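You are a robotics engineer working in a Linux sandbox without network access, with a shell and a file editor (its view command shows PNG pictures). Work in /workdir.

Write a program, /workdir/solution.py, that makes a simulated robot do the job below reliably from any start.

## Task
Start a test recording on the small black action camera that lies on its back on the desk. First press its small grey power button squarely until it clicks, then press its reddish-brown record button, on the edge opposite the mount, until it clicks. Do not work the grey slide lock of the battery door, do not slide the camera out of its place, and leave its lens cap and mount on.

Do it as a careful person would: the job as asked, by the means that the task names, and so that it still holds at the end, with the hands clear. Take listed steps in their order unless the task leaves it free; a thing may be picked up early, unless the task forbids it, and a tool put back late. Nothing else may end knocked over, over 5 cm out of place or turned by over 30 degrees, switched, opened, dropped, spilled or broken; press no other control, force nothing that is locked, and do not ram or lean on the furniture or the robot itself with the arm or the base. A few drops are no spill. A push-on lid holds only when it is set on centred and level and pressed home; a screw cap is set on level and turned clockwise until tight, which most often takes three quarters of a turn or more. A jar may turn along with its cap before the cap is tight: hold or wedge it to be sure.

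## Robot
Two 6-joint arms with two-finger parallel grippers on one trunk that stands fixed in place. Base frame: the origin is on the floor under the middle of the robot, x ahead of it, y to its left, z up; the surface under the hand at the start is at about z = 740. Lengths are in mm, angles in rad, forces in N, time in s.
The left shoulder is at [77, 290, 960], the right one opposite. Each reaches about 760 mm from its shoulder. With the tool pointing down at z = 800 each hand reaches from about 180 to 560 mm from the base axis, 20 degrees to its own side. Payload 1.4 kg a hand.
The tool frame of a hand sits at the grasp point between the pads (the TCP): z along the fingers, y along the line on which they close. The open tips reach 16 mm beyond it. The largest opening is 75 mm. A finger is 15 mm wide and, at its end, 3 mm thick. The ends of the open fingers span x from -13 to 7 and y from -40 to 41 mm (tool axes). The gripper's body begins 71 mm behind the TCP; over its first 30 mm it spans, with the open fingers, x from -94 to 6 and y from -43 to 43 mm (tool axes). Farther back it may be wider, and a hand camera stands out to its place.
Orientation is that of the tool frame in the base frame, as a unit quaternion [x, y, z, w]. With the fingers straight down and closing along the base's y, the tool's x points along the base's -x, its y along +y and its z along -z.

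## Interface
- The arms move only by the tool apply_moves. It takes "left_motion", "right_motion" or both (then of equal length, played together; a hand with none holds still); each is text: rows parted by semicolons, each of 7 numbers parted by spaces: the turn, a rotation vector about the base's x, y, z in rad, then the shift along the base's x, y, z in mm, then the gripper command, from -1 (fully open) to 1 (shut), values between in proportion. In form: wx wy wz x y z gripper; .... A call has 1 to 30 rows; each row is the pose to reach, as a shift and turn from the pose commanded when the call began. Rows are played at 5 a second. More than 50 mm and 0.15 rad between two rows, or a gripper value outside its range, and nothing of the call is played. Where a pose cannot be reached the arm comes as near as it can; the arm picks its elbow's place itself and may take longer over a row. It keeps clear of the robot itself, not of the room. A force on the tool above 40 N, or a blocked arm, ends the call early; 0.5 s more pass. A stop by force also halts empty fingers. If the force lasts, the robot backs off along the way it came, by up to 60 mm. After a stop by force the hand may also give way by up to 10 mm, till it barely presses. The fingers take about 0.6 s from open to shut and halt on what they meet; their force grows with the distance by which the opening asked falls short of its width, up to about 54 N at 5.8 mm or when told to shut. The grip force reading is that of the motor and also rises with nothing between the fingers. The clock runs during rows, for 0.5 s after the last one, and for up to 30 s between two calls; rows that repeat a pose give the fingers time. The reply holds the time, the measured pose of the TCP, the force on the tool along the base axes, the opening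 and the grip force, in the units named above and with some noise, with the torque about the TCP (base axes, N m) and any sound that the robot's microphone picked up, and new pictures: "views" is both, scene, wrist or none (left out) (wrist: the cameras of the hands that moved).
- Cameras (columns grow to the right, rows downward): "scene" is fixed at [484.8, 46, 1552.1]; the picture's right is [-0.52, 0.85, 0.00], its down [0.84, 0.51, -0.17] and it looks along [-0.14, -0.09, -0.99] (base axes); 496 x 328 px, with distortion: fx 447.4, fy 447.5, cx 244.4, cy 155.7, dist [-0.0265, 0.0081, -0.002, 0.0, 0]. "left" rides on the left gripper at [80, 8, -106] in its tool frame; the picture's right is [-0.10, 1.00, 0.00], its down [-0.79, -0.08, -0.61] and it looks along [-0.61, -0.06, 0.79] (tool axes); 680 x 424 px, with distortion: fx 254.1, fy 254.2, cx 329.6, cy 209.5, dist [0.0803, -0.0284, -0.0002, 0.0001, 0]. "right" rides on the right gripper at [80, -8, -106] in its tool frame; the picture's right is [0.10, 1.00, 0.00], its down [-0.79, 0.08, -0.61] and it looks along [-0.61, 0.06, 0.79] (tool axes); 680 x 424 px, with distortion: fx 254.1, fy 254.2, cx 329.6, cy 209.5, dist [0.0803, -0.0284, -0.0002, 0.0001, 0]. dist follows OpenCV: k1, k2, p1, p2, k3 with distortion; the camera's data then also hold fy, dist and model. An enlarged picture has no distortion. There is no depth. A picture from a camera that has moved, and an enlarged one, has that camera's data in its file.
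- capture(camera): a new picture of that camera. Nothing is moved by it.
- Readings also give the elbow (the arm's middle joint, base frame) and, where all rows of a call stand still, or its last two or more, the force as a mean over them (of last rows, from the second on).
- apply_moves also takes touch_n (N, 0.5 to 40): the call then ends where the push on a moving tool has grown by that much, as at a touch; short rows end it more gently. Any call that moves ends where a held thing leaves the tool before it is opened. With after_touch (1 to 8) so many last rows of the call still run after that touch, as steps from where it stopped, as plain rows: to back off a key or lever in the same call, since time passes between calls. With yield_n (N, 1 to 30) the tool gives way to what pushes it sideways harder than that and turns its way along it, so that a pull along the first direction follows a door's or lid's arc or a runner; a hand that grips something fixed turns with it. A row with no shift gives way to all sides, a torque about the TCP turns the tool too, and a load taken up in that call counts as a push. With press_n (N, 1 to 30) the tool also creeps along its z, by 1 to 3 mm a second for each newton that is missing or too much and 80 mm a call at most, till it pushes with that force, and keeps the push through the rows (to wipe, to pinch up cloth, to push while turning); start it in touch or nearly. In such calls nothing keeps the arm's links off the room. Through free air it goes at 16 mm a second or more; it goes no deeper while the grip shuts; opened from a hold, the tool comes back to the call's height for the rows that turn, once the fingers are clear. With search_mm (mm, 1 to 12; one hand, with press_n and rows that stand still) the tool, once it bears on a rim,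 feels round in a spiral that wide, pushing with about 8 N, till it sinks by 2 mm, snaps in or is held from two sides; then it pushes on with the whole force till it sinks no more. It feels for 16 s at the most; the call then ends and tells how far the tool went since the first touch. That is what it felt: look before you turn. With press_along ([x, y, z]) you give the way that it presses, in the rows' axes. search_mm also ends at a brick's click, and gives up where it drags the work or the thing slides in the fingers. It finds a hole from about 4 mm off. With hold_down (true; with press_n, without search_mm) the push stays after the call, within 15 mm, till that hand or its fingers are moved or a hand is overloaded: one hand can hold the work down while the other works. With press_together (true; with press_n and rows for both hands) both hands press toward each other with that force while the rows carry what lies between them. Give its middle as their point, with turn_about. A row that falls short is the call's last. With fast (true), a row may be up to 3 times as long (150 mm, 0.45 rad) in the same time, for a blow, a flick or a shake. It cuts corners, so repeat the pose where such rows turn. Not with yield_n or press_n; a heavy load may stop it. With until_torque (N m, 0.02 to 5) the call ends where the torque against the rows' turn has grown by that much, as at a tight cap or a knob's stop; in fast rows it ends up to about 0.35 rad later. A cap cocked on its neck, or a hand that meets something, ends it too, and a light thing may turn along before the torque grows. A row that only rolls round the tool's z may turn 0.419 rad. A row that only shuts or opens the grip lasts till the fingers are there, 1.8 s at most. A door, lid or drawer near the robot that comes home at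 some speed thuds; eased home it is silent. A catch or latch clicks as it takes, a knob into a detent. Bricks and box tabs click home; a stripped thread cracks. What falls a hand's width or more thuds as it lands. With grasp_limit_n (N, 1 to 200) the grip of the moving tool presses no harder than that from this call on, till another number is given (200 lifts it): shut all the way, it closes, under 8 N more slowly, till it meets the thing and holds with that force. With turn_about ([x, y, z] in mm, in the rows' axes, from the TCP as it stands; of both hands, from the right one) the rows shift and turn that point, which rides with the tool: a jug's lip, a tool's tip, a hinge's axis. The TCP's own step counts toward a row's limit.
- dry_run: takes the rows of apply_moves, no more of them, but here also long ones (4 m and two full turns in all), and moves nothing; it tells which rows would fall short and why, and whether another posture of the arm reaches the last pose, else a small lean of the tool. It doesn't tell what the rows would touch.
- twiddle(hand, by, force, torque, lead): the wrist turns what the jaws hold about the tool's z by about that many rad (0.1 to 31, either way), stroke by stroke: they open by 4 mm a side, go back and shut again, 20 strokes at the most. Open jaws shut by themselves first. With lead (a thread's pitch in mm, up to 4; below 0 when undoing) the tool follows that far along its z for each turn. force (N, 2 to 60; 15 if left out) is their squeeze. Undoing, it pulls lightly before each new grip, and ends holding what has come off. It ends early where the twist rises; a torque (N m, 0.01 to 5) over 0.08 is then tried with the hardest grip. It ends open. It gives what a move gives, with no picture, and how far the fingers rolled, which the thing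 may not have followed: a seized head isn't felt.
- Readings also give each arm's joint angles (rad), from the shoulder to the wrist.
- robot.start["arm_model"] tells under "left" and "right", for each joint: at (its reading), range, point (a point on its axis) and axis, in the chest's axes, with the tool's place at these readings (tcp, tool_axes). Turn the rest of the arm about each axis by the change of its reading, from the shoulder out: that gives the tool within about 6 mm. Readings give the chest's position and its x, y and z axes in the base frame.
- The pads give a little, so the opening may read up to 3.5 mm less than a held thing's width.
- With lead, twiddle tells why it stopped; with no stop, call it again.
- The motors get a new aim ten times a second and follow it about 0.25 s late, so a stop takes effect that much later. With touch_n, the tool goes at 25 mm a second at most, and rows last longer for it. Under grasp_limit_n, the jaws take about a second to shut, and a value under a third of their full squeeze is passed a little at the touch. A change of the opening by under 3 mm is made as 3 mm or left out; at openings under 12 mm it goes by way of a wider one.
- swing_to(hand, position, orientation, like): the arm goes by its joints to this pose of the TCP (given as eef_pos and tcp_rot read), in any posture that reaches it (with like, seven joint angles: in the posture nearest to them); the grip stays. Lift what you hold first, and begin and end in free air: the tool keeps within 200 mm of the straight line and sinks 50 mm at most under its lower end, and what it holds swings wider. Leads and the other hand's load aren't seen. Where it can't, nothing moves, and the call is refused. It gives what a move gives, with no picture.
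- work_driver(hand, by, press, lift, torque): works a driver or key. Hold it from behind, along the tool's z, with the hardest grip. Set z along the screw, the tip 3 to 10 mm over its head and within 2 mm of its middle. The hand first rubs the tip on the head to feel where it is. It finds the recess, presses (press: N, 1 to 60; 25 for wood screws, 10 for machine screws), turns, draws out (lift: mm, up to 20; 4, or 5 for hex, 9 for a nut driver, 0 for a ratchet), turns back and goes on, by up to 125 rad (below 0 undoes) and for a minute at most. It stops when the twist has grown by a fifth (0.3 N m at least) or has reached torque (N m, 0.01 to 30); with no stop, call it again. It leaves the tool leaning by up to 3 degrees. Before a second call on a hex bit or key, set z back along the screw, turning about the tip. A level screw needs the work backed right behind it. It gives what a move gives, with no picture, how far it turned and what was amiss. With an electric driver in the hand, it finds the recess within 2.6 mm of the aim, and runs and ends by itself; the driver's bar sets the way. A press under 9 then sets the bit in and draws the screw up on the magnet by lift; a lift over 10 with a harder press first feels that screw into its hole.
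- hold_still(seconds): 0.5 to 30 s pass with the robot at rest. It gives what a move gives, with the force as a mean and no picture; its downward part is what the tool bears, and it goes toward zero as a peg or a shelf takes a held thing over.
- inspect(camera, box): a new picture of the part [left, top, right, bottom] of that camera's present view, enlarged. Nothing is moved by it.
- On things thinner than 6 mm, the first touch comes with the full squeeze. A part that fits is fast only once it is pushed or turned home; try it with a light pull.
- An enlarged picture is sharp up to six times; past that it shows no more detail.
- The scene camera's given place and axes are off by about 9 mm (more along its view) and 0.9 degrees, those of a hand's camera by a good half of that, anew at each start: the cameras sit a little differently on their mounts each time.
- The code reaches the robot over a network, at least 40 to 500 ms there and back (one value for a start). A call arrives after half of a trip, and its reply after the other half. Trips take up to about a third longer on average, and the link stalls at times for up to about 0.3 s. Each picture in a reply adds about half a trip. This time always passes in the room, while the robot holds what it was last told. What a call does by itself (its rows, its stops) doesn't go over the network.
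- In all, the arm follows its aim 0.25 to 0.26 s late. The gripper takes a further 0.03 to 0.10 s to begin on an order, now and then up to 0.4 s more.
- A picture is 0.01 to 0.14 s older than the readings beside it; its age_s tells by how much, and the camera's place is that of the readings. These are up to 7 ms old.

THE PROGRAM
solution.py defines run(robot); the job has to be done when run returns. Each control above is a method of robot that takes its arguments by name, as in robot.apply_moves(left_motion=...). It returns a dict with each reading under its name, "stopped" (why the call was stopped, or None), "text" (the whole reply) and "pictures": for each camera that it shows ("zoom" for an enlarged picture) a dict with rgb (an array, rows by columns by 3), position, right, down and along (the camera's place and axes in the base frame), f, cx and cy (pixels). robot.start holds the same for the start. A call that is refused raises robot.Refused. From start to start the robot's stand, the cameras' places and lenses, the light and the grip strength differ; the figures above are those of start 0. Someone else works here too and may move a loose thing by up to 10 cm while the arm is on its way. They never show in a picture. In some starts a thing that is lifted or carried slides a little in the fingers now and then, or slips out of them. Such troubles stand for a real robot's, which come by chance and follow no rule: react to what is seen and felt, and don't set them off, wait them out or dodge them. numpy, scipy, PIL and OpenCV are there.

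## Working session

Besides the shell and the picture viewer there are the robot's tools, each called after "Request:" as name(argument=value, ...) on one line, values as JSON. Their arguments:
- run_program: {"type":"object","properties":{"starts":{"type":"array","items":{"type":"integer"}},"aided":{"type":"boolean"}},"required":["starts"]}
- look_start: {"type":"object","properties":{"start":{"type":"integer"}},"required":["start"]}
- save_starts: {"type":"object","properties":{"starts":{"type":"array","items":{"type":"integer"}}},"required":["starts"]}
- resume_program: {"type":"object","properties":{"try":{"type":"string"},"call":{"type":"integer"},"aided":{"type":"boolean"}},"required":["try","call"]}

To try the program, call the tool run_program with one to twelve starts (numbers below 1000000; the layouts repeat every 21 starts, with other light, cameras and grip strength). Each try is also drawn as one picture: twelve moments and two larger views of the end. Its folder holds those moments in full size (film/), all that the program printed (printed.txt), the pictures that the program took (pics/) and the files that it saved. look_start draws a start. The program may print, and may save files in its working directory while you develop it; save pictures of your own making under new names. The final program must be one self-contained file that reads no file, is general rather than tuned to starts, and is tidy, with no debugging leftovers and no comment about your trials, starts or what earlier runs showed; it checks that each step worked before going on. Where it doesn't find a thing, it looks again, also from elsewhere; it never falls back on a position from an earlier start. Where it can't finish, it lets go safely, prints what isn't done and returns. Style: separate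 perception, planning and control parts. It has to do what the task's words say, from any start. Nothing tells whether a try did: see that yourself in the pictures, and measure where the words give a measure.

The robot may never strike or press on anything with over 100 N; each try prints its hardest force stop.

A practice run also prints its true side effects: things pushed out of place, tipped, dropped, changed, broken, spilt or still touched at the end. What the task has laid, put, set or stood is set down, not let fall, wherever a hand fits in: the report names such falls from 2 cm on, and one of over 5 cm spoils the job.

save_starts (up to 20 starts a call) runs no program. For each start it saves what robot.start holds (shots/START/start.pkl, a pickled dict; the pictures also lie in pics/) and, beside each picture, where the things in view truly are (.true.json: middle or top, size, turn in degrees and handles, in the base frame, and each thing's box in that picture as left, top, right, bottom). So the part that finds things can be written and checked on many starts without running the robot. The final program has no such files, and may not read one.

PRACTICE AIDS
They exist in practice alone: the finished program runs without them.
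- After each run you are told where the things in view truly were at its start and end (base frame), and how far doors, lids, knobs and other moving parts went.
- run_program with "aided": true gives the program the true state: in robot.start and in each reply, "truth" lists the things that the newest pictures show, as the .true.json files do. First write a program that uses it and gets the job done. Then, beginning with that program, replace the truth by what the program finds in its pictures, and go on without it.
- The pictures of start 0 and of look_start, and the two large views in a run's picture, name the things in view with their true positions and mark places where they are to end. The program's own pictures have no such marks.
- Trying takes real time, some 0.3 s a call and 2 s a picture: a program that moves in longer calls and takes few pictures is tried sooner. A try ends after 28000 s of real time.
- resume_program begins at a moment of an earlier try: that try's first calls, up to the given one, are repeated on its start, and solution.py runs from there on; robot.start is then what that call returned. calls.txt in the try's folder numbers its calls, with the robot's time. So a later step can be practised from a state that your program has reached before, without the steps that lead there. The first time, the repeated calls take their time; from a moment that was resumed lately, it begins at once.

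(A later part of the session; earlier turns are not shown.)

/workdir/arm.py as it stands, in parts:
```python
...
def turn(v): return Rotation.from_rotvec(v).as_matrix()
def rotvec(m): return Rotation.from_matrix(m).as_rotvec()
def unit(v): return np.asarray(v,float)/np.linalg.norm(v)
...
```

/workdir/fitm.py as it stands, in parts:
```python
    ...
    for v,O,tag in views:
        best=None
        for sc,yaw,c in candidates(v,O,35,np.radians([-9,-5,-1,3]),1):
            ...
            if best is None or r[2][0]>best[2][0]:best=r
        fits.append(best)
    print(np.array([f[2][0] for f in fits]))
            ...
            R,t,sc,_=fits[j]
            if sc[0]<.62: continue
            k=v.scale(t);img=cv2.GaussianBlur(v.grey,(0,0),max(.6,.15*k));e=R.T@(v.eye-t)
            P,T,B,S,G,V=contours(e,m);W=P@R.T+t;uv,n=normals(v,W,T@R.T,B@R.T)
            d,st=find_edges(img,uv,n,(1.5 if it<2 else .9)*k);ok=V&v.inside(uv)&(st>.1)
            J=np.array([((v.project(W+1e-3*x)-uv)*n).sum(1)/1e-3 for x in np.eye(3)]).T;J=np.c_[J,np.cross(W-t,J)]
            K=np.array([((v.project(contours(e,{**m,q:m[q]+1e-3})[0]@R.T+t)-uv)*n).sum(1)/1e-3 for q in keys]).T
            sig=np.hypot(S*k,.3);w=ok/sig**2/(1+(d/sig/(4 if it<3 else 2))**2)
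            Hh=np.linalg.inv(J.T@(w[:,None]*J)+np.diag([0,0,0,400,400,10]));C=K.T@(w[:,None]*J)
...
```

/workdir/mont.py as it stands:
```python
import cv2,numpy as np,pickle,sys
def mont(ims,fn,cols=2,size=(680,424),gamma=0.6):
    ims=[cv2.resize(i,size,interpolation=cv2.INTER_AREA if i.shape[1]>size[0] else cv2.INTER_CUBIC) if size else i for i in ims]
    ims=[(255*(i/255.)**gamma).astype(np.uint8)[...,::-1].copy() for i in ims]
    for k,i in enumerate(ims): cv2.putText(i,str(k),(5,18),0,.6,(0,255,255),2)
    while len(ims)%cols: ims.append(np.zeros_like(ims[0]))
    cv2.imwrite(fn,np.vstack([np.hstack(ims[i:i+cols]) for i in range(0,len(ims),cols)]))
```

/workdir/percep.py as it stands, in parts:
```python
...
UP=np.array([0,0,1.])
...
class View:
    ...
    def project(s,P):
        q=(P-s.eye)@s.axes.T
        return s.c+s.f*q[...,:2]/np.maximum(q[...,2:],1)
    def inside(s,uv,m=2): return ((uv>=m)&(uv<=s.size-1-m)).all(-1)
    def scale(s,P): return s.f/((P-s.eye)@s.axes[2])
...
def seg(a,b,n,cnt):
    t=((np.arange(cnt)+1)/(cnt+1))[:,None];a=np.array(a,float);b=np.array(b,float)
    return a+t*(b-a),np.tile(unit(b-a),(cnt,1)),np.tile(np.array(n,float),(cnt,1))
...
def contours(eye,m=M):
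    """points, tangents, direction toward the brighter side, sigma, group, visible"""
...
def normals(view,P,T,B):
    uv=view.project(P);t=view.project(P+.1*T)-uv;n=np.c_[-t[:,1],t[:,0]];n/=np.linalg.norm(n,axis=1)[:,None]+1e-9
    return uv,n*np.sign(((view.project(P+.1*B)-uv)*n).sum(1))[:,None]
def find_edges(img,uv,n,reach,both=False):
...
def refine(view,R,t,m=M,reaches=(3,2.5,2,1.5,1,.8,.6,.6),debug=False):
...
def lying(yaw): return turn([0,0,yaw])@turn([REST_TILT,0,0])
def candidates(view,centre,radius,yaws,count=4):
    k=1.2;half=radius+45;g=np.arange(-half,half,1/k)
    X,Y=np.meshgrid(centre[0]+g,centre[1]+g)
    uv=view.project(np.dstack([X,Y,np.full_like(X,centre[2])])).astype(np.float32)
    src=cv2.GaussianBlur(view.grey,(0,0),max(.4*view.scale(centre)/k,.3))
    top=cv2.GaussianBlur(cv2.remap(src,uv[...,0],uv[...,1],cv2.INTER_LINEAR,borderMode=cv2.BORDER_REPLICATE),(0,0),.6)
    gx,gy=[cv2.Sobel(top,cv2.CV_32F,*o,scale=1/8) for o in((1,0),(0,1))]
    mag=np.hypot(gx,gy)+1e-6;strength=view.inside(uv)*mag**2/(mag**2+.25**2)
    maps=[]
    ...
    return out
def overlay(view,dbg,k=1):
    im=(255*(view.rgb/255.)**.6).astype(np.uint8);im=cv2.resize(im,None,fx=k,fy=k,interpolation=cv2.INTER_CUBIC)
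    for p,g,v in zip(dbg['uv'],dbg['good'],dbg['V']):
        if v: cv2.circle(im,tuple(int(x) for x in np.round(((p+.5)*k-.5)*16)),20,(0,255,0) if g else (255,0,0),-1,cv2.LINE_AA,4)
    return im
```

View /workdir/pics/z.png

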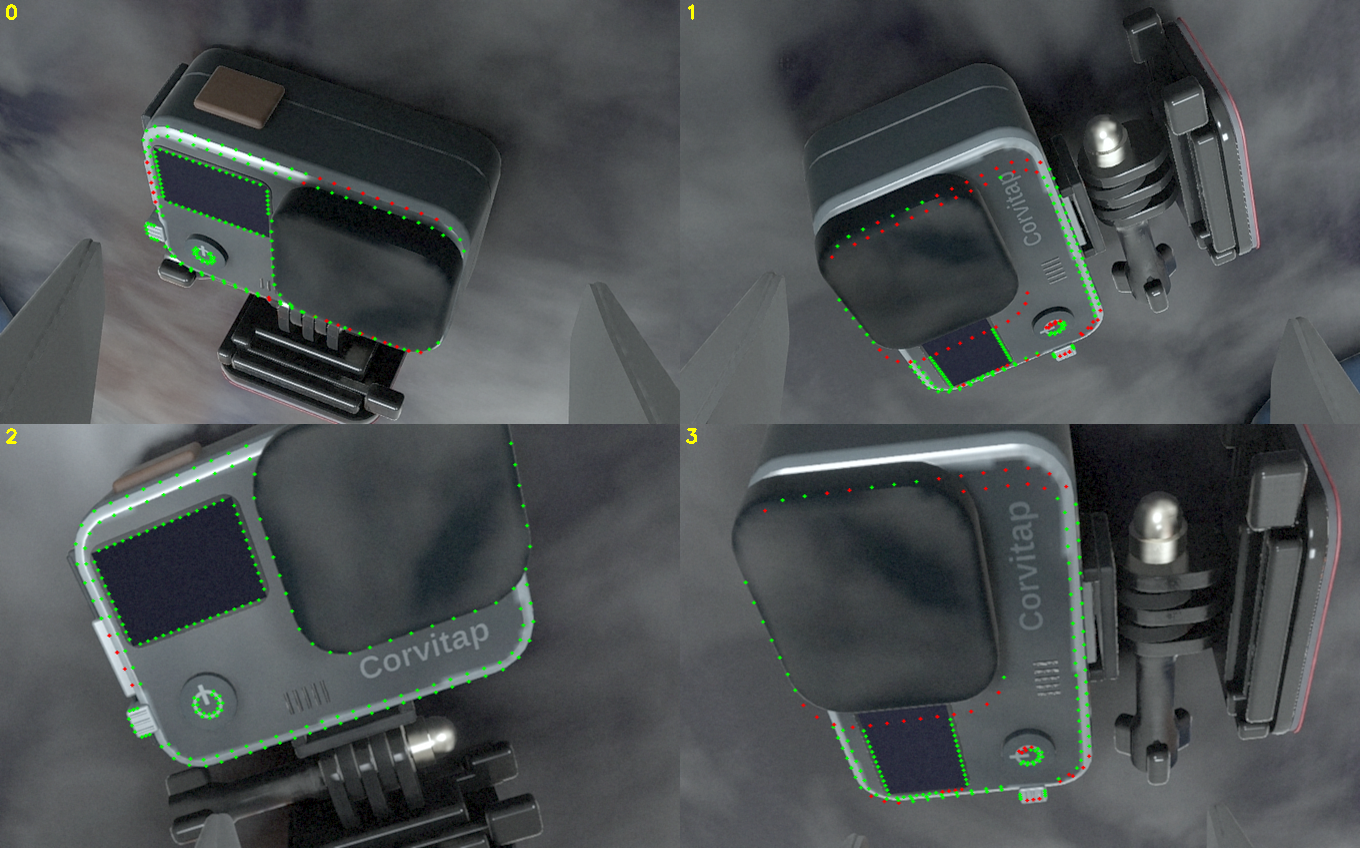

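```bash
cd /workdir; python3 - <<'E'
s=open('percep.py').read()
a=s.index('def candidates');b=s.index('def overlay')
new='''def guesses(view,centre,yaws,heights=(0,),tilts=(0,)):
    axis=unit(np.cross(UP,view.eye-centre));ray=(view.eye-centre)/(view.eye-centre)[2]
    return [(turn(axis*a)@lying(y),centre+h*ray) for y in yaws for h in heights for a in tilts]
def candidates(view,centre,radius,poses,count=3,m=M):
    k=1.2;half=radius+60;g=np.arange(-half,half,1/k)
    X,Y=np.meshgrid(centre[0]+g,centre[1]+g)
    uv=view.project(np.dstack([X,Y,np.full_like(X,centre[2])])).astype(np.float32)
    src=cv2.GaussianBlur(view.grey,(0,0),max(.3*view.scale(centre)/k,.3))
    top=cv2.GaussianBlur(cv2.remap(src,uv[...,0],uv[...,1],cv2.INTER_LINEAR,borderMode=cv2.BORDER_REPLICATE),(0,0),.6)
    gx,gy=[cv2.Sobel(top,cv2.CV_32F,*o,scale=1/8) for o in((1,0),(0,1))]
    mag=np.hypot(gx,gy)+1e-6;strength=view.inside(uv)*mag**2/(mag**2+.25**2)
    maps=[]
    for a in np.arange(16)*np.pi/8:
        r=(strength*np.maximum((gx*np.cos(a)+gy*np.sin(a))/mag,0)**8).astype(np.float32)
        maps.append(cv2.GaussianBlur(cv2.dilate(r,np.ones((3,3))),(0,0),1.))
    mean=cv2.blur(sum(maps)/16,(15,15));pad=int(60*k)
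    maps=[r-mean for r in maps];N=len(g)-2*pad
    found=[]
    for R,t in poses:
        P,T,B,S,G,V=contours(R.T@(view.eye-t),m);V=V&(G!=1)
        def flat(Q):
            Q=Q[V]@R.T+t;return (Q+(view.eye-Q)*((centre[2]-Q[:,2])/(view.eye[2]-Q[:,2]))[:,None]-centre)[:,:2]
        p=flat(P);tt=flat(P+.1*T)-p;n=np.c_[-tt[:,1],tt[:,0]];n*=np.sign(((flat(P+.1*B)-p)*n).sum(1))[:,None]
        bins=np.round(np.arctan2(n[:,1],n[:,0])/(np.pi/8)).astype(int)%16
        acc=np.zeros((N,N),np.float32)
        for (i,j),b in zip(np.clip(np.round(p*k).astype(int)+pad,0,2*pad),bins): acc+=maps[b][j:j+N,i:i+N]
        j,i=np.unravel_index(acc.argmax(),acc.shape)
        found.append((acc[j,i]/len(p),R,t+np.array([g[i+pad],g[j+pad],0])*(view.eye-t)[2]/(view.eye-centre)[2]))
    return sorted(found,key=lambda f:-f[0])[:count]
def yaw_of(R): return np.arctan2(R[1,0],R[0,0])
def locate(view,centre,radius,m=M):
    sc,R,t=candidates(view,centre,radius,guesses(view,centre,np.radians(np.arange(0,360,6))),1,m)[0]
    best=None
    for _,R,t in candidates(view,t,20,guesses(view,t,yaw_of(R)+np.radians([-5,0,5]),(-16,-8,0,8,16,24),np.radians([-4,0,4])),4,m):
        r=refine(view,R,t,m,debug=True)
        if best is None or r[2][0]>best[2][0]:best=r
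        if best[2][0]>.93:break
    return best
'''
open('percep.py','w').write(s[:a]+new+s[b:])
s=open('fitm.py').read()
a=s.index('        best=None');b=s.index('        fits.append(best)')
s=s[:a]+'        best=locate(v,O,45,m)\n'+s[b:]
s=s.replace('sc[0]<.62','sc[0]<.85').replace('(1.5 if it<2 else .9)','.9').replace('(4 if it<3 else 2)','2')
open('fitm.py','w').write(s)
E
python3 fitm.py 4 | tail -25
```

```text
[1.   0.93 1.   0.87 0.99 0.95 0.93 0.98 0.82 0.41 0.99 0.98 0.41 1.   0.99 0.98 0.93 0.94 0.98 0.98 0.93 0.96 0.98 0.98 0.96 0.98 0.98 0.98 0.92 0.97 0.98 0.98 0.99 0.98 1.   1.   0.99 0.95]
[1.   0.93 1.   0.87 0.99 0.95 0.93 0.98 0.82 0.41 0.99 0.98 0.41 1.   0.99 0.98 0.93 0.94 0.98 0.98 0.93 0.97 0.98 0.98 0.97 0.98 0.98 0.98 0.92 0.98 0.98 0.98 0.98 0.98 1.   1.   0.99 0.95]
{'a': 33.0, 'b': 22.97, 'r': 8.18, 'rho': 2.01, 'th': 24.79, 'dx0': 5.77, 'dx1': 29.27, 'dy0': -17.2, 'dy1': -1.82, 'dz': 0.71, 'px': 21.01, 'py': 10.97, 'pz': 1.89, 'pr0': 1.78, 'pr1': 2.49, 'cx': -15.57, 'cy': -7.0, 'ca': 17.55, 'cb': 16.1, 'cr': 7.84, 'cz': 7.91, 'crho': 0.67, 'rx0': 10.23, 'rx1': 24.07, 'ry': -24.79, 'rz0': -7.23, 'rz1': -17.56, 'lx': 35.14, 'ly0': 7.98, 'ly1': 12.98, 'lz': 0.84, 'o0': 0.94, 'ok': -0.04, 'i0': -0.03, 'ik': -0.01}
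x [ 4.84  2.97 11.07] [ 1.33 -1.28  2.9 ] [0.9 1.  1.  1.  1.  1. ]
x [ 1.45  6.63 11.24] [ 0.83 -1.22  3.04] [1.   1.   0.75 1.   1.   1.  ]
x [ 0.8   9.37 10.32] [ 1.23 -1.    3.04] [1. 1. 1. 1. 1. 1.]
x [ 3.26  4.51 12.24] [ 1.06 -1.86  2.52] [1.   1.   0.56 0.98 1.   1.  ]
x [ 0.23 -0.12  8.58] [-0.27 -1.77  2.48] [1.   1.   0.98 1.   1.   1.  ]
x [-2.73  1.79  8.2 ] [ 0.29 -0.74  2.56] [0.89 1.   0.92 1.   1.   1.  ]
x [  2.6  -16.52  10.27] [-0.95 -4.28  1.35] [0.78 1.   1.   1.   0.71 1.  ]
x [ -1.93 -15.57  14.93] [-1.14 -3.87  1.02] [1.   1.   1.   0.94 1.   1.  ]
x [ -2.27 -13.72  14.29] [-1.07 -4.24  1.45] [0.74 1.   0.82 0.79 1.   1.  ]
x [-5.87  4.52 10.28] [  3.79  -7.41 168.59] [0.56 0.15 0.52 0.4  0.33 0.  ]
x [  5.08 -10.68  14.06] [-1.32 -3.93  1.58] [1.   1.   0.98 1.   0.95 1.  ]
x [ 5.37 -8.36 10.95] [-0.37 -3.64  1.46] [1.   1.   0.92 1.   1.   1.  ]
x [ 7.05 22.16  9.68] [  7.77   8.73 177.13] [0.65 0.25 0.62 0.24 0.12 0.67]
x [ -8.72   3.04 -20.4 ] [0.09 1.47 0.1 ] [1.   1.   0.98 1.   1.   1.  ]
power [  2.82 -13.24  11.  ] [-0.45 -1.1  -0.98] [1.   1.   0.96 1.   0.97 1.  ]
power [  2.03 -11.95  10.74] [-0.71 -1.37 -0.95] [1.   1.   0.92 1.   1.   1.  ]
pinch [ -4.02 -14.73   9.38] [-1.24 -1.95 -1.13] [0.81 1.   0.93 1.   1.   1.  ]
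pinch [ -4.36 -12.15   9.69] [-1.89 -2.41 -0.79] [0.73 1.   0.98 1.   1.   1.  ]
power [16.27  0.72  0.43] [ 0.81 -3.84  0.21] [1.   1.   0.92 1.   1.   1.  ]
power [11.37 -0.93  0.04] [ 0.73 -3.97  0.02] [1.   1.   0.92 1.   1.   1.  ]
pinch [ 19.22 -13.48   6.79] [-0.47 -4.82  0.36] [0.66 1.   1.   1.   1.   1.  ]
pinch [ 14.07 -13.55   6.37] [-0.57 -4.77  0.53] [0.82 1.   1.   1.   1.   1.  ]
```

```bash
cd /workdir; cat > t2.py <<'E'
from percep import *
from mont import *
L=pickle.load(open('runs/005_start0/log.pkl','rb'))[10:];F=pickle.load(open('fits.pkl','rb'))
def box(x0,x1,y0,y1,z0,z1):
    c=[np.array([x,y,z]) for x in(x0,x1) for y in(y0,y1) for z in(z0,z1)]
    return [(a,b) for i,a in enumerate(c) for b in c[i+1:] if (a!=b).sum()==1]
W=box(10,24,-25,-25,-17,-7)+box(-11,11,23,28,-4,-4)+box(8,39,36,36,-12,-12)+box(30,39,36,36,-4,-4)+box(10,30,32.5,32.5,-12,-12)
ims=[]
for i in (1,3,5,10):
    v=View(L[i]['zoom']);R,t=F[i];k=2
    im=cv2.resize((255*(v.rgb/255.)**.55).astype(np.uint8),None,fx=k,fy=k,interpolation=cv2.INTER_CUBIC)
    for a,b in W:
        p=[tuple(int(x) for x in np.round((v.project(R@q+t)+.5)*k-.5)) for q in(a,b)];cv2.line(im,*p,(255,255,0),1)
    c=(v.project(R@([17,-20,-10] if i<4 else [15,30,-8])+t)*k).astype(int);x=int(np.clip(c[0]-300,0,760));y=int(np.clip(c[1]-190,0,460))
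    ims.append(im[y:y+380,x:x+600])
mont(ims,'pics/z.png',gamma=1,size=None)
E
python3 t2.py
```

```text
(no output)
```

View /workdir/pics/z.png

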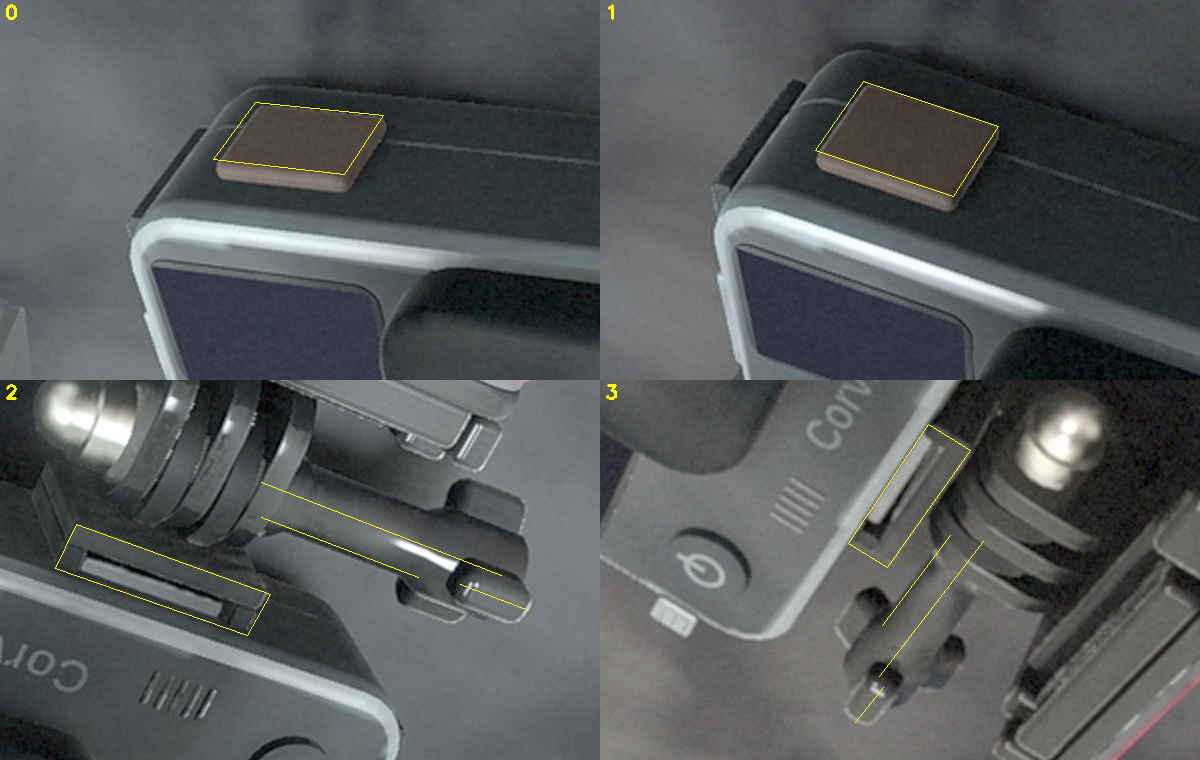

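```bash
cd /workdir; cat > t3.py <<'E'
from percep import *
from mont import *
ims=[]
_,log,H,O,Ro=pickle.load(open(f'runs/007_start8/log.pkl','rb'))
for i,sides in((3,(-1,1)),(6,(1,))):
    l=log[i];v=View(l['zoom']);p,R=l['pose'];w=l['width'];print(w,R.T@(v.eye-p),v.f)
    for sg in sides:
        # rectify on the plane x=6 of the tool
        k=14;Y,Z=np.meshgrid(np.arange(-18,18,1/k)+sg*w/2,np.arange(28,-27,-1/k))
        uv=v.project(p+np.dstack([Y*0+6,Y,Z])@R.T).astype(np.float32)
        im=cv2.remap(v.rgb,uv[...,0],uv[...,1],cv2.INTER_CUBIC);im=np.clip((im-15.)*3,0,255).astype(np.uint8)
        for y in range(-15,18,5):
            cv2.putText(im,str(y),((y+18)*k-8,10),0,.4,(255,255,0),1)
            for z in range(-25,28,5):
                cv2.circle(im,((y+18)*k,(28-z)*k),1,(255,255,0),-1);cv2.putText(im,str(z),(0,(28-z)*k+4),0,.4,(255,255,0),1)
        ims.append(im)
mont(ims,'pics/z.png',gamma=1,size=None,cols=3)
E
python3 t3.py
```

```text
75.0 [  79.80423169    7.63313128 -106.71475957] 852.1
0.0 [  79.76581333    8.17424512 -106.42845832] 1167.7
```

View /workdir/pics/z.png

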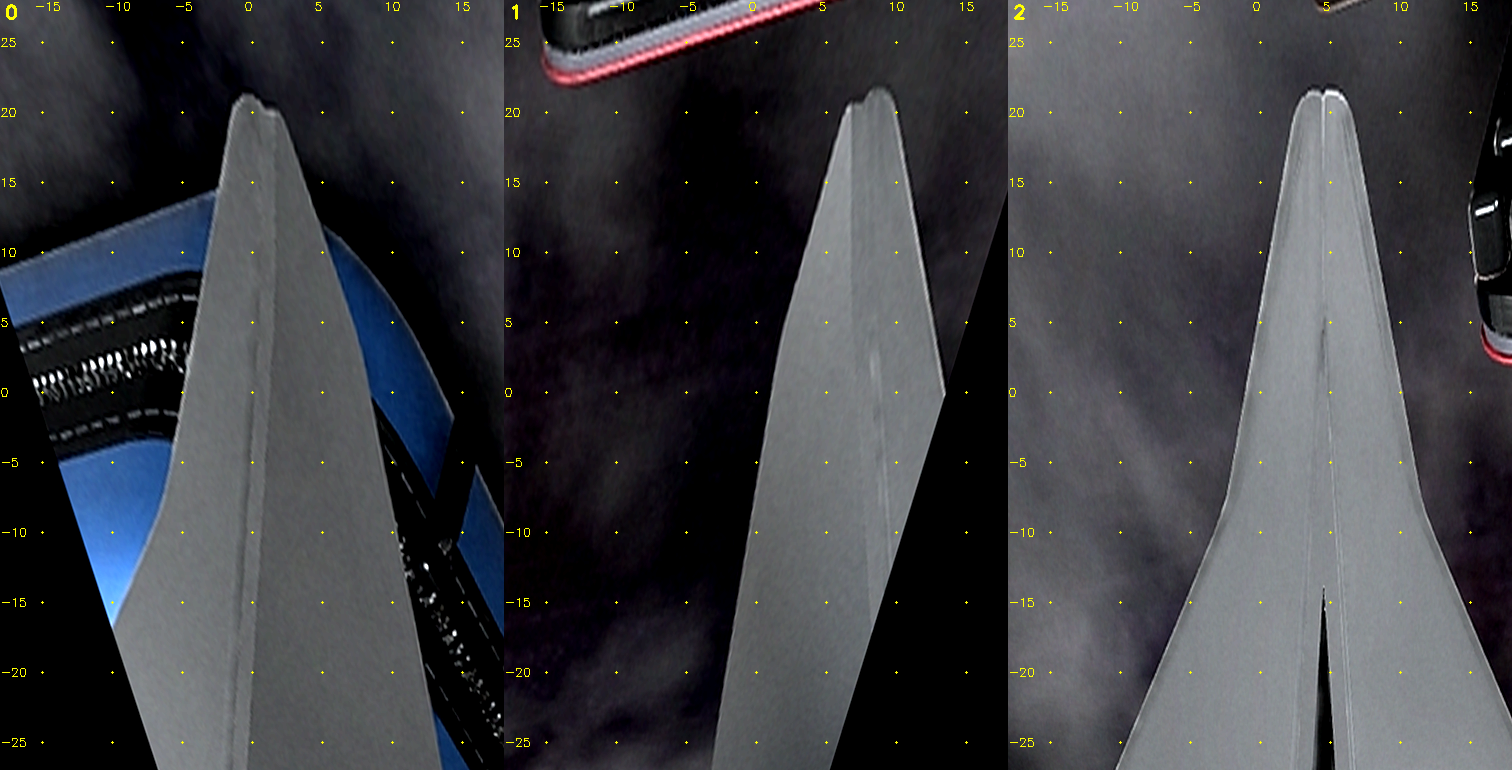

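```bash
cd /workdir; cat > fing.py <<'E'
from percep import *
from scipy.spatial.transform import Rotation
FM=dict(ax=6.,az=16.,bx=-4.5,by=0.,bz=15.5,cx=-19.,cy=0.,cz=0.,dx=6.,dy=2.,dz=14.5,ex=6.,ey=7.,ez=-12.,fx=6.,fy=14.,fz=-28.)
def finger(w,m=FM):
    out=[]
    for s in(-1,1):
        def pt(x,y,z):return (x,s*(w/2+y),z)
        D,E,F=[pt(m[k+'x'],m[k+'y'],m[k+'z']) for k in 'def'];B,C=[pt(m[k+'x'],m[k+'y'],m[k+'z']) for k in 'bc']
        segs=[(pt(m['ax'],0.1,m['az']),pt(m['ax'],1.3,m['az']),(0,0,1),3),(D,E,(0,s,0),14),(E,F,(0,s,0),7)]
        if w>40: segs+=[(pt(m['ax']-1,m['by'],m['bz']),B,(0,-s,0),6),(B,C,(0,-s,0),8)]
        for g,(a,b,n,c) in enumerate(segs): out.append((*seg(a,b,n,c),np.full(c,g)))
    return [np.concatenate(x) for x in zip(*out)]
def local(pic):
    v=View(pic);v.eye=np.zeros(3);v.axes=np.eye(3);return v
def nominal(l):
    v=View(l['zoom']);p,R=l['pose'];return Rotation.from_matrix(v.axes@R).as_matrix(),v.axes@(p-v.eye)
def coarse(obs,R,t,m=FM):
    data=[]
    for v,w in obs:
        P,T,B,G=finger(w,m);W=P@R.T;uv,n=normals(v,W+t,T@R.T,B@R.T)
        im=cv2.GaussianBlur(v.grey,(0,0),1.);im=im-cv2.GaussianBlur(im,(0,0),4)
        gx,gy=[cv2.Sobel(im,cv2.CV_32F,*o,scale=1/8) for o in((1,0),(0,1))]
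        data.append((v,W,n,gx,gy))
    for half,step in((14,.6),):
        g=np.arange(-half,half,.3);gz=np.arange(-half,half,.8)
        D=np.stack(np.meshgrid(g,np.arange(-half,half,.5),gz),-1).reshape(-1,3)+t;acc=np.zeros(len(D))
        for v,W,n,gx,gy in data:
            for p,nn in zip(W[::2],n[::2]):
                uv=np.clip(np.round(v.project(D+p)).astype(int),0,v.size-1)
                a,b=gx[uv[:,1],uv[:,0]],gy[uv[:,1],uv[:,0]]
                acc+=(a*nn[0]+b*nn[1])**2/(a*a+b*b+.05**2)
        t=D[acc.argmax()]
    return t
def terms(obs,R,t,reach,m,keys=()):
    o=[]
    for v,w in obs:
        P,T,B,G=finger(w,m);W=P@R.T+t;uv,n=normals(v,W,T@R.T,B@R.T);k=v.scale(t)
        d,st=find_edges(cv2.GaussianBlur(v.grey,(0,0),.9),uv,n,reach*k,both=True);V=v.inside(uv)
        J=np.array([((v.project(W+1e-3*x)-uv)*n).sum(1)/1e-3 for x in np.eye(3)]).T;J=np.c_[J,np.cross(W-t,J)]
        K=np.array([((v.project(finger(w,{**m,q:m[q]+1e-3})[0]@R.T+t)-uv)*n).sum(1)/1e-3 for q in keys]).reshape(-1,len(d)).T
        o.append((d/k,J/k,K/k,V&(st>.08),V,G,uv))
    return [np.concatenate(x) for x in zip(*o)]
def ffit(obs,R0,t,m,reaches=(1.5,1,.6,.5)):
    R=R0;pw=np.array([0,0,0,1e4,1e4,1e4])
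    for reach in reaches:
        d,J,_,ok,V,G,uv=terms(obs,R,t,reach,m);x=np.zeros(6);sig=np.hypot(.08,reach/8)
        for c in(4,2,2):
            w=ok/sig**2/(1+((d-J@x)/sig/c)**2)**2
            x=np.linalg.solve(J.T@(w[:,None]*J)+np.diag(pw),J.T@(w*d)+pw*np.r_[0,0,0,rotvec(R0@R.T)])
        R=turn(x[3:])@R;t=t+x[:3]
    good=ok&(np.abs(d-J@x)<.2)
    return R,t,np.array([good[G==g].sum()/max(1,V[G==g].sum()) for g in range(5)]),good,uv
if __name__=='__main__':
    import pickle,json,time
    from mont import mont
    np.set_printoptions(suppress=True,linewidth=200,precision=2)
    S=[];m=dict(FM);keys=[k for k in m if k not in('ax','az','dz','fz','cz')]
    for s in (3,4,5,7,8,9):
        _,log,H,O,Ro=pickle.load(open(f'runs/007_start{s}/log.pkl','rb'))
        obs=[(local(log[i]['zoom']),log[i]['width']) for i in(2,3,6,9)];R0,t0=nominal(log[2])
        t=coarse(obs,R0,t0);S.append([obs,R0,t0,R0,t]);print(s,R0.T@(t-t0),[o[1] for o in obs])
    for it in range(10):
        A=np.zeros((len(keys),)*2);b=np.zeros(len(keys))
        for e in S:
            obs,R0,t0,R,t=e;R,t,sh,_,_=ffit(obs,R0,t,m);e[3:]=R,t
            d,J,K,ok,V,G,uv=terms(obs,R,t,1.5 if it<5 else .6,m,keys);w=ok/.01/(1+(d/(.6 if it<5 else .2))**2)
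            Hh=np.linalg.inv(J.T@(w[:,None]*J)+np.diag([0,0,0,1e4,1e4,1e4]));C=K.T@(w[:,None]*J)
            A+=K.T@(w[:,None]*K)-C@Hh@C.T;b+=K.T@(w*d)-C@Hh@(J.T@(w*d))
            if it==9:
                print(R0.T@(t-t0),np.degrees(rotvec(R0.T@R)),sh,'subsets',*[R0.T@(ffit([obs[i] for i in ii],R0,t,m)[1]-t) for ii in((0,2),(1,2),(3,2))])
        for q,dx in zip(keys,np.linalg.solve(A+np.eye(len(keys))*2,b)): m[q]+=dx
    print({k:round(float(v),2) for k,v in m.items()});json.dump(m,open('fm.json','w'))
E
python3 fing.py
```

```text
3 [ 4.04 -3.74 -8.8 ] [75.0, 75.0, 0.0, 56.7]
4 [-6.83 -2.38  4.17] [75.0, 75.0, 0.0, 56.6]
5 [-5.3  -4.03 -0.86] [75.0, 75.0, 0.0, 56.1]
7 [ 3.72 -5.26 -4.12] [74.9, 74.9, 0.0, 56.3]
8 [ 4.28  4.42 -1.94] [75.0, 75.0, 0.0, 55.9]
9 [ 3.77 -1.64  0.26] [74.9, 74.9, 0.0, 56.4]
[  5.23  -3.88 -11.45] [0.13 0.64 0.12] [1.   0.87 0.96 0.89 0.81] subsets [-0.05 -0.    0.06] [-0.06 -0.01  0.09] [ 0.32  0.05 -0.58]
[-5.43 -2.06  0.61] [0.2  1.12 0.42] [0.83 0.87 0.95 0.94 0.9 ] subsets [-0.05 -0.01  0.07] [-0.07 -0.01  0.11] [ 0.42  0.06 -0.76]
[-4.22 -3.82 -2.26] [0.35 1.02 0.1 ] [0.83 0.84 0.92 0.75 0.79] subsets [-0.01  0.    0.01] [-0.09  0.    0.15] [ 0.58  0.1  -0.94]
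[ 4.24 -5.27 -6.5 ] [ 0.71  0.91 -0.02] [0.96 0.86 0.93 0.92 0.79] subsets [-0.01  0.   -0.01] [-0.07 -0.01  0.14] [ 0.31  0.06 -0.58]
[ 5.9  4.4 -6. ] [ 0.13  0.97 -0.22] [1.   0.97 0.97 0.92 0.94] subsets [-0.05 -0.    0.06] [-0.1   0.    0.14] [ 0.28  0.01 -0.5 ]
[ 4.47 -1.64 -1.39] [0.02 1.05 0.27] [0.96 1.   0.97 0.89 0.96] subsets [-0.02  0.    0.01] [-0.03 -0.    0.04] [ 0.1   0.01 -0.2 ]
{'ax': 6.0, 'az': 16.0, 'bx': -6.4, 'by': -0.49, 'bz': 17.99, 'cx': -21.32, 'cy': -0.54, 'cz': 0.0, 'dx': 5.68, 'dy': 2.2, 'dz': 14.5, 'ex': 6.48, 'ey': 6.44, 'ez': -10.87, 'fx': 7.74, 'fy': 12.96, 'fz': -28.0}
```

```bash
cd /workdir && ls -la && cat arm.py && cat main.py
```

```text
total 124
drwxr-xr-x  6 agent agent 4096 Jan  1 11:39 .
drwxr-xr-x 22 root  root  4096 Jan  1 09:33 ..
-rw-r--r--  1 agent agent  403 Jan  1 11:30 an1.py
-rw-r--r--  1 agent agent  448 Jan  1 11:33 an2.py
-rw-r--r--  1 agent agent 3885 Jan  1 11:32 arm.py
-rw-r--r--  1 agent agent 2282 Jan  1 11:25 devlib.py
-rw-r--r--  1 agent agent 4166 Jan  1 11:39 fing.py
-rw-r--r--  1 agent agent 2312 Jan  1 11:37 fitm.py
-rw-r--r--  1 agent agent 6451 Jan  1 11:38 fits.pkl
-rw-r--r--  1 agent agent  372 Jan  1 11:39 fm.json
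-rw-r--r--  1 agent agent  554 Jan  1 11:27 grid.py
-rw-r--r--  1 agent agent 1930 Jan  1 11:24 kin.py
-rw-r--r--  1 agent agent  862 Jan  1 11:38 m.json
-rw-r--r--  1 agent agent 1628 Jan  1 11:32 main.py
-rw-r--r--  1 agent agent  520 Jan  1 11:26 mont.py
-rw-r--r--  1 agent agent 8570 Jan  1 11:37 percep.py
drwxr-xr-x  2 agent agent 4096 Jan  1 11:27 pics
-rw-r--r--  1 agent agent 1270 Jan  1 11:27 rect0.py
drwxr-xr-x 13 agent agent 4096 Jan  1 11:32 runs
drwxr-xr-x 42 agent agent 4096 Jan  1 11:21 shots
-rw-r--r--  1 agent agent 5513 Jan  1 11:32 solution.py
drwxr-xr-x  3 agent agent 4096 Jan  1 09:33 start0
-rw-r--r--  1 agent agent  877 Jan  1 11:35 t1.py
-rw-r--r--  1 agent agent  962 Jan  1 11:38 t2.py
-rw-r--r--  1 agent agent  901 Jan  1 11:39 t3.py
-rw-r--r--  1 agent agent  790 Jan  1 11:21 tab.py
import numpy as np, pickle
from scipy.spatial.transform import Rotation
def turn(v): return Rotation.from_rotvec(v).as_matrix()
def rotvec(m): return Rotation.from_matrix(m).as_rotvec()
def unit(v): return np.asarray(v,float)/np.linalg.norm(v)
def tool(z,x):
    z=unit(z);x=unit(np.array(x,float)-z*(np.array(x,float)@z));return np.c_[x,np.cross(z,x),z]
class Kin:
    def __init__(s,m,chest):
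        rng=np.array(m['range']);s.free=np.flatnonzero(rng[:,1]>rng[:,0])
        s.lo,s.hi=rng[s.free].T;s.at=np.array(m['at'])[s.free];s.pt=np.array(m['point'])[s.free]+chest
        s.ax=np.array([unit(a) for a in np.array(m['axis'])[s.free]]);s.tcp=np.array(m['tcp'])+chest
        s.R=Rotation.from_matrix(np.array(m['tool_axes']).T).as_matrix()
    def fk(s,q):
        R=np.eye(3);t=np.zeros(3);pts=[];axs=[]
        for M,p,a in zip(turn(s.ax*(q-s.at)[:,None]),s.pt,s.ax):
            pts.append(R@p+t);axs.append(R@a);t=t+R@(p-M@p);R=R@M
        p=R@s.tcp+t;axs=np.array(axs)
        return p,R@s.R,np.vstack([np.cross(axs,p-np.array(pts)).T,axs.T])
    def ik(s,p,R,q):
        W=np.array([1,1,1,200,200,200.])
        for _ in range(40):
            pp,RR,J=s.fk(q);e=W*np.r_[p-pp,rotvec(R@RR.T)]
            if np.linalg.norm(e)<.05: return q
            J=W[:,None]*J;d=np.linalg.solve(J.T@J+25*np.eye(6),J.T@e)
            q=np.clip(q+d*min(1,.4/np.abs(d).max()),s.lo,s.hi)
        return None
BAND=np.array([4,14,8,6,6,5])*1e-3
SAG=np.array([0,-2,0,0,0,0])*1e-3
class Arm:
    def __init__(s,robot,h):
        s.r=robot;s.h=h;s.last=robot.start;s.k=Kin(robot.start['arm_model'][h],np.array(robot.start['chest position']));s.g=-1
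        s.cp,s.cR=s.pose();s.hist=[]
    def pose(s): return np.array(s.last[s.h+'_eef_pos']),Rotation.from_quat(s.last[s.h+'_tcp_rot']).as_matrix()
    def q(s): return np.array(s.last[s.h+'_joint angles'])[s.k.free]
    def send(s,p,R,hold=0,step=25,**kw):
        d=p-s.cp;w=rotvec(R@s.cR.T)
        n=int(max(np.linalg.norm(d)/step,np.linalg.norm(w)/0.12))+1
        rows=[list(w*k/n)+list(d*k/n)+[s.g] for k in range(1,n+1)];rows+=[rows[-1]]*hold
        s.last=s.r.apply_moves(**{s.h+'_motion':';'.join(' '.join('%.5f'%v for v in x) for x in rows)},**kw)
        s.cp,s.cR=np.array(p),np.array(R)
        ex=[l for l in s.last['text'].split('\n') if not l.startswith(('left_','right_','chest','time','left joints','right joints'))]
        if ex or s.last['stopped']: print('   !!',s.last['stopped'],ex)
        s.hist.append(dict(cp=s.cp,cR=s.cR,p=s.pose()[0],R=s.pose()[1],q=s.q(),f=s.last[s.h+'_contact_force'],tq=s.last[s.h+'_torque']))
    def step(s,p,R):
        p0,R0=s.pose();J=s.k.fk(s.q())[2]
        dq=np.linalg.solve(J,np.r_[p-p0,rotvec(R@R0.T)])
        lead=np.linalg.solve(J,np.r_[s.cp-p0,rotvec(s.cR@R0.T)])-SAG
        sg=np.sign(dq);new=sg*np.clip(lead*sg,BAND,2*BAND)
        new=np.where(np.abs(dq)*np.linalg.norm(J[:3],axis=0)>.3,new,np.clip(lead,-BAND/2,BAND/2))
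        t=J@(new+SAG)
        s.send(p+t[:3],turn(t[3:])@R,hold=1)
    def settle(s,p,R,tol=1.,n=6):
        es=[]
        for i in range(n):
            s.step(p,R);e=s.pose()[0]-p;es.append(round(float(np.linalg.norm(e)),1))
            if es[-1]<tol:break
        print('settle',es)
    def zoom(s,c,half,cam=None,pic=None):
        cam=cam or s.h
        r=s.r.capture(camera=cam);p=r['pictures'][cam]
        H,W=p['rgb'].shape[:2]
        q=np.array(c)-p['position'];u=p['cx']+p['f']*(q@p['right'])/(q@p['along']);v=p['cy']+p['f']*(q@p['down'])/(q@p['along'])
        a=min(p['f']*half/(q@p['along']),W/2);b=a*H/W
        u=np.clip(u,a,W-a);v=np.clip(v,b,H-b)
        box=[int(max(0,u-a)),int(max(0,v-b)),int(min(W,u+a)),int(min(H,v+b))]
        z=s.r.inspect(camera=cam,box=box)
        return dict(cam=cam,box=box,full=p,zoom=z['pictures']['zoom'],pose=s.pose(),width=s.last[s.h+'_width'],truth={t['name']:t for t in r.get('truth',[])},q=s.q())
def run(robot):
    th={t['name']:t for t in robot.start['truth']}
    c=np.array(th['action camera']['centre'])
    Ro=turn([0,0,np.radians(-3)])@turn([np.radians(4),0,0]);O=c+[0,-.7,9]
    A=Arm(robot,'left');log=[]
    def shot(tag,c,half,**k):
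        d=A.zoom(c,half,**k);d['tag']=tag;log.append(d)
    def fing():
        p,R=A.pose();shot('finger',p+R@[0,0,5],55)
    shot('scene',[520,40,765],230,cam='scene');shot('scene',O,110,cam='scene')
    fing()
    tip=np.array([7,0,16.])
    B=O+Ro@[20.6,9.9,2]
    az=unit(np.r_[B[:2]-[60,300],0])
    def best(B,mk,rng,lift):
        for t in rng:
            R=mk(np.radians(t));q=A.k.ik(B+[0,0,lift]-R@tip,R,A.q())
            if q is not None and q[2]>.7 and min((q-A.k.lo).min(),(A.k.hi-q).min())>.1: print('tilt',t,q);return R
    R=best(B,lambda t:tool(az*np.sin(t)-[0,0,np.cos(t)],turn([0,0,np.radians(-80)])@az),range(0,50,2),70)
    A.send(B+[0,0,90]-R@tip,R,hold=2);fing()
    shot('power',O,130)
    A.settle(B+[0,0,60]-R@tip,R);shot('power',O,80)
    A.g=1;A.send(A.cp,A.cR,hold=5);p,_=A.pose();shot('finger',p+R@[0,0,5],40)
    A.settle(B+[0,0,40]-R@tip,R);shot('power',O,70)
    A.settle(B+[0,0,25]-R@tip,R);shot('power',O,60)
    A.send(B+[0,0,70]-R@tip,R)
    B=O+Ro@[18,0,-10]
    R=best(B,lambda t:Ro@tool([np.sin(t),0,-np.cos(t)],[-1,0,0]),range(20,50,2),60)
    A.g=-.5
    A.send(B+[0,0,80]-R@tip,R,hold=2);fing();shot('pinch',O,80)
    A.settle(B+[0,0,55]-R@tip,R);shot('pinch',O,70)
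    A.settle(B+[0,0,38]-R@tip,R);shot('pinch',O,60)
    A.send(B+[-100,50,150]-R@tip,R)
    pickle.dump((robot.start['arm_model'],log,A.hist,O,Ro),open('log.pkl','wb'))
```

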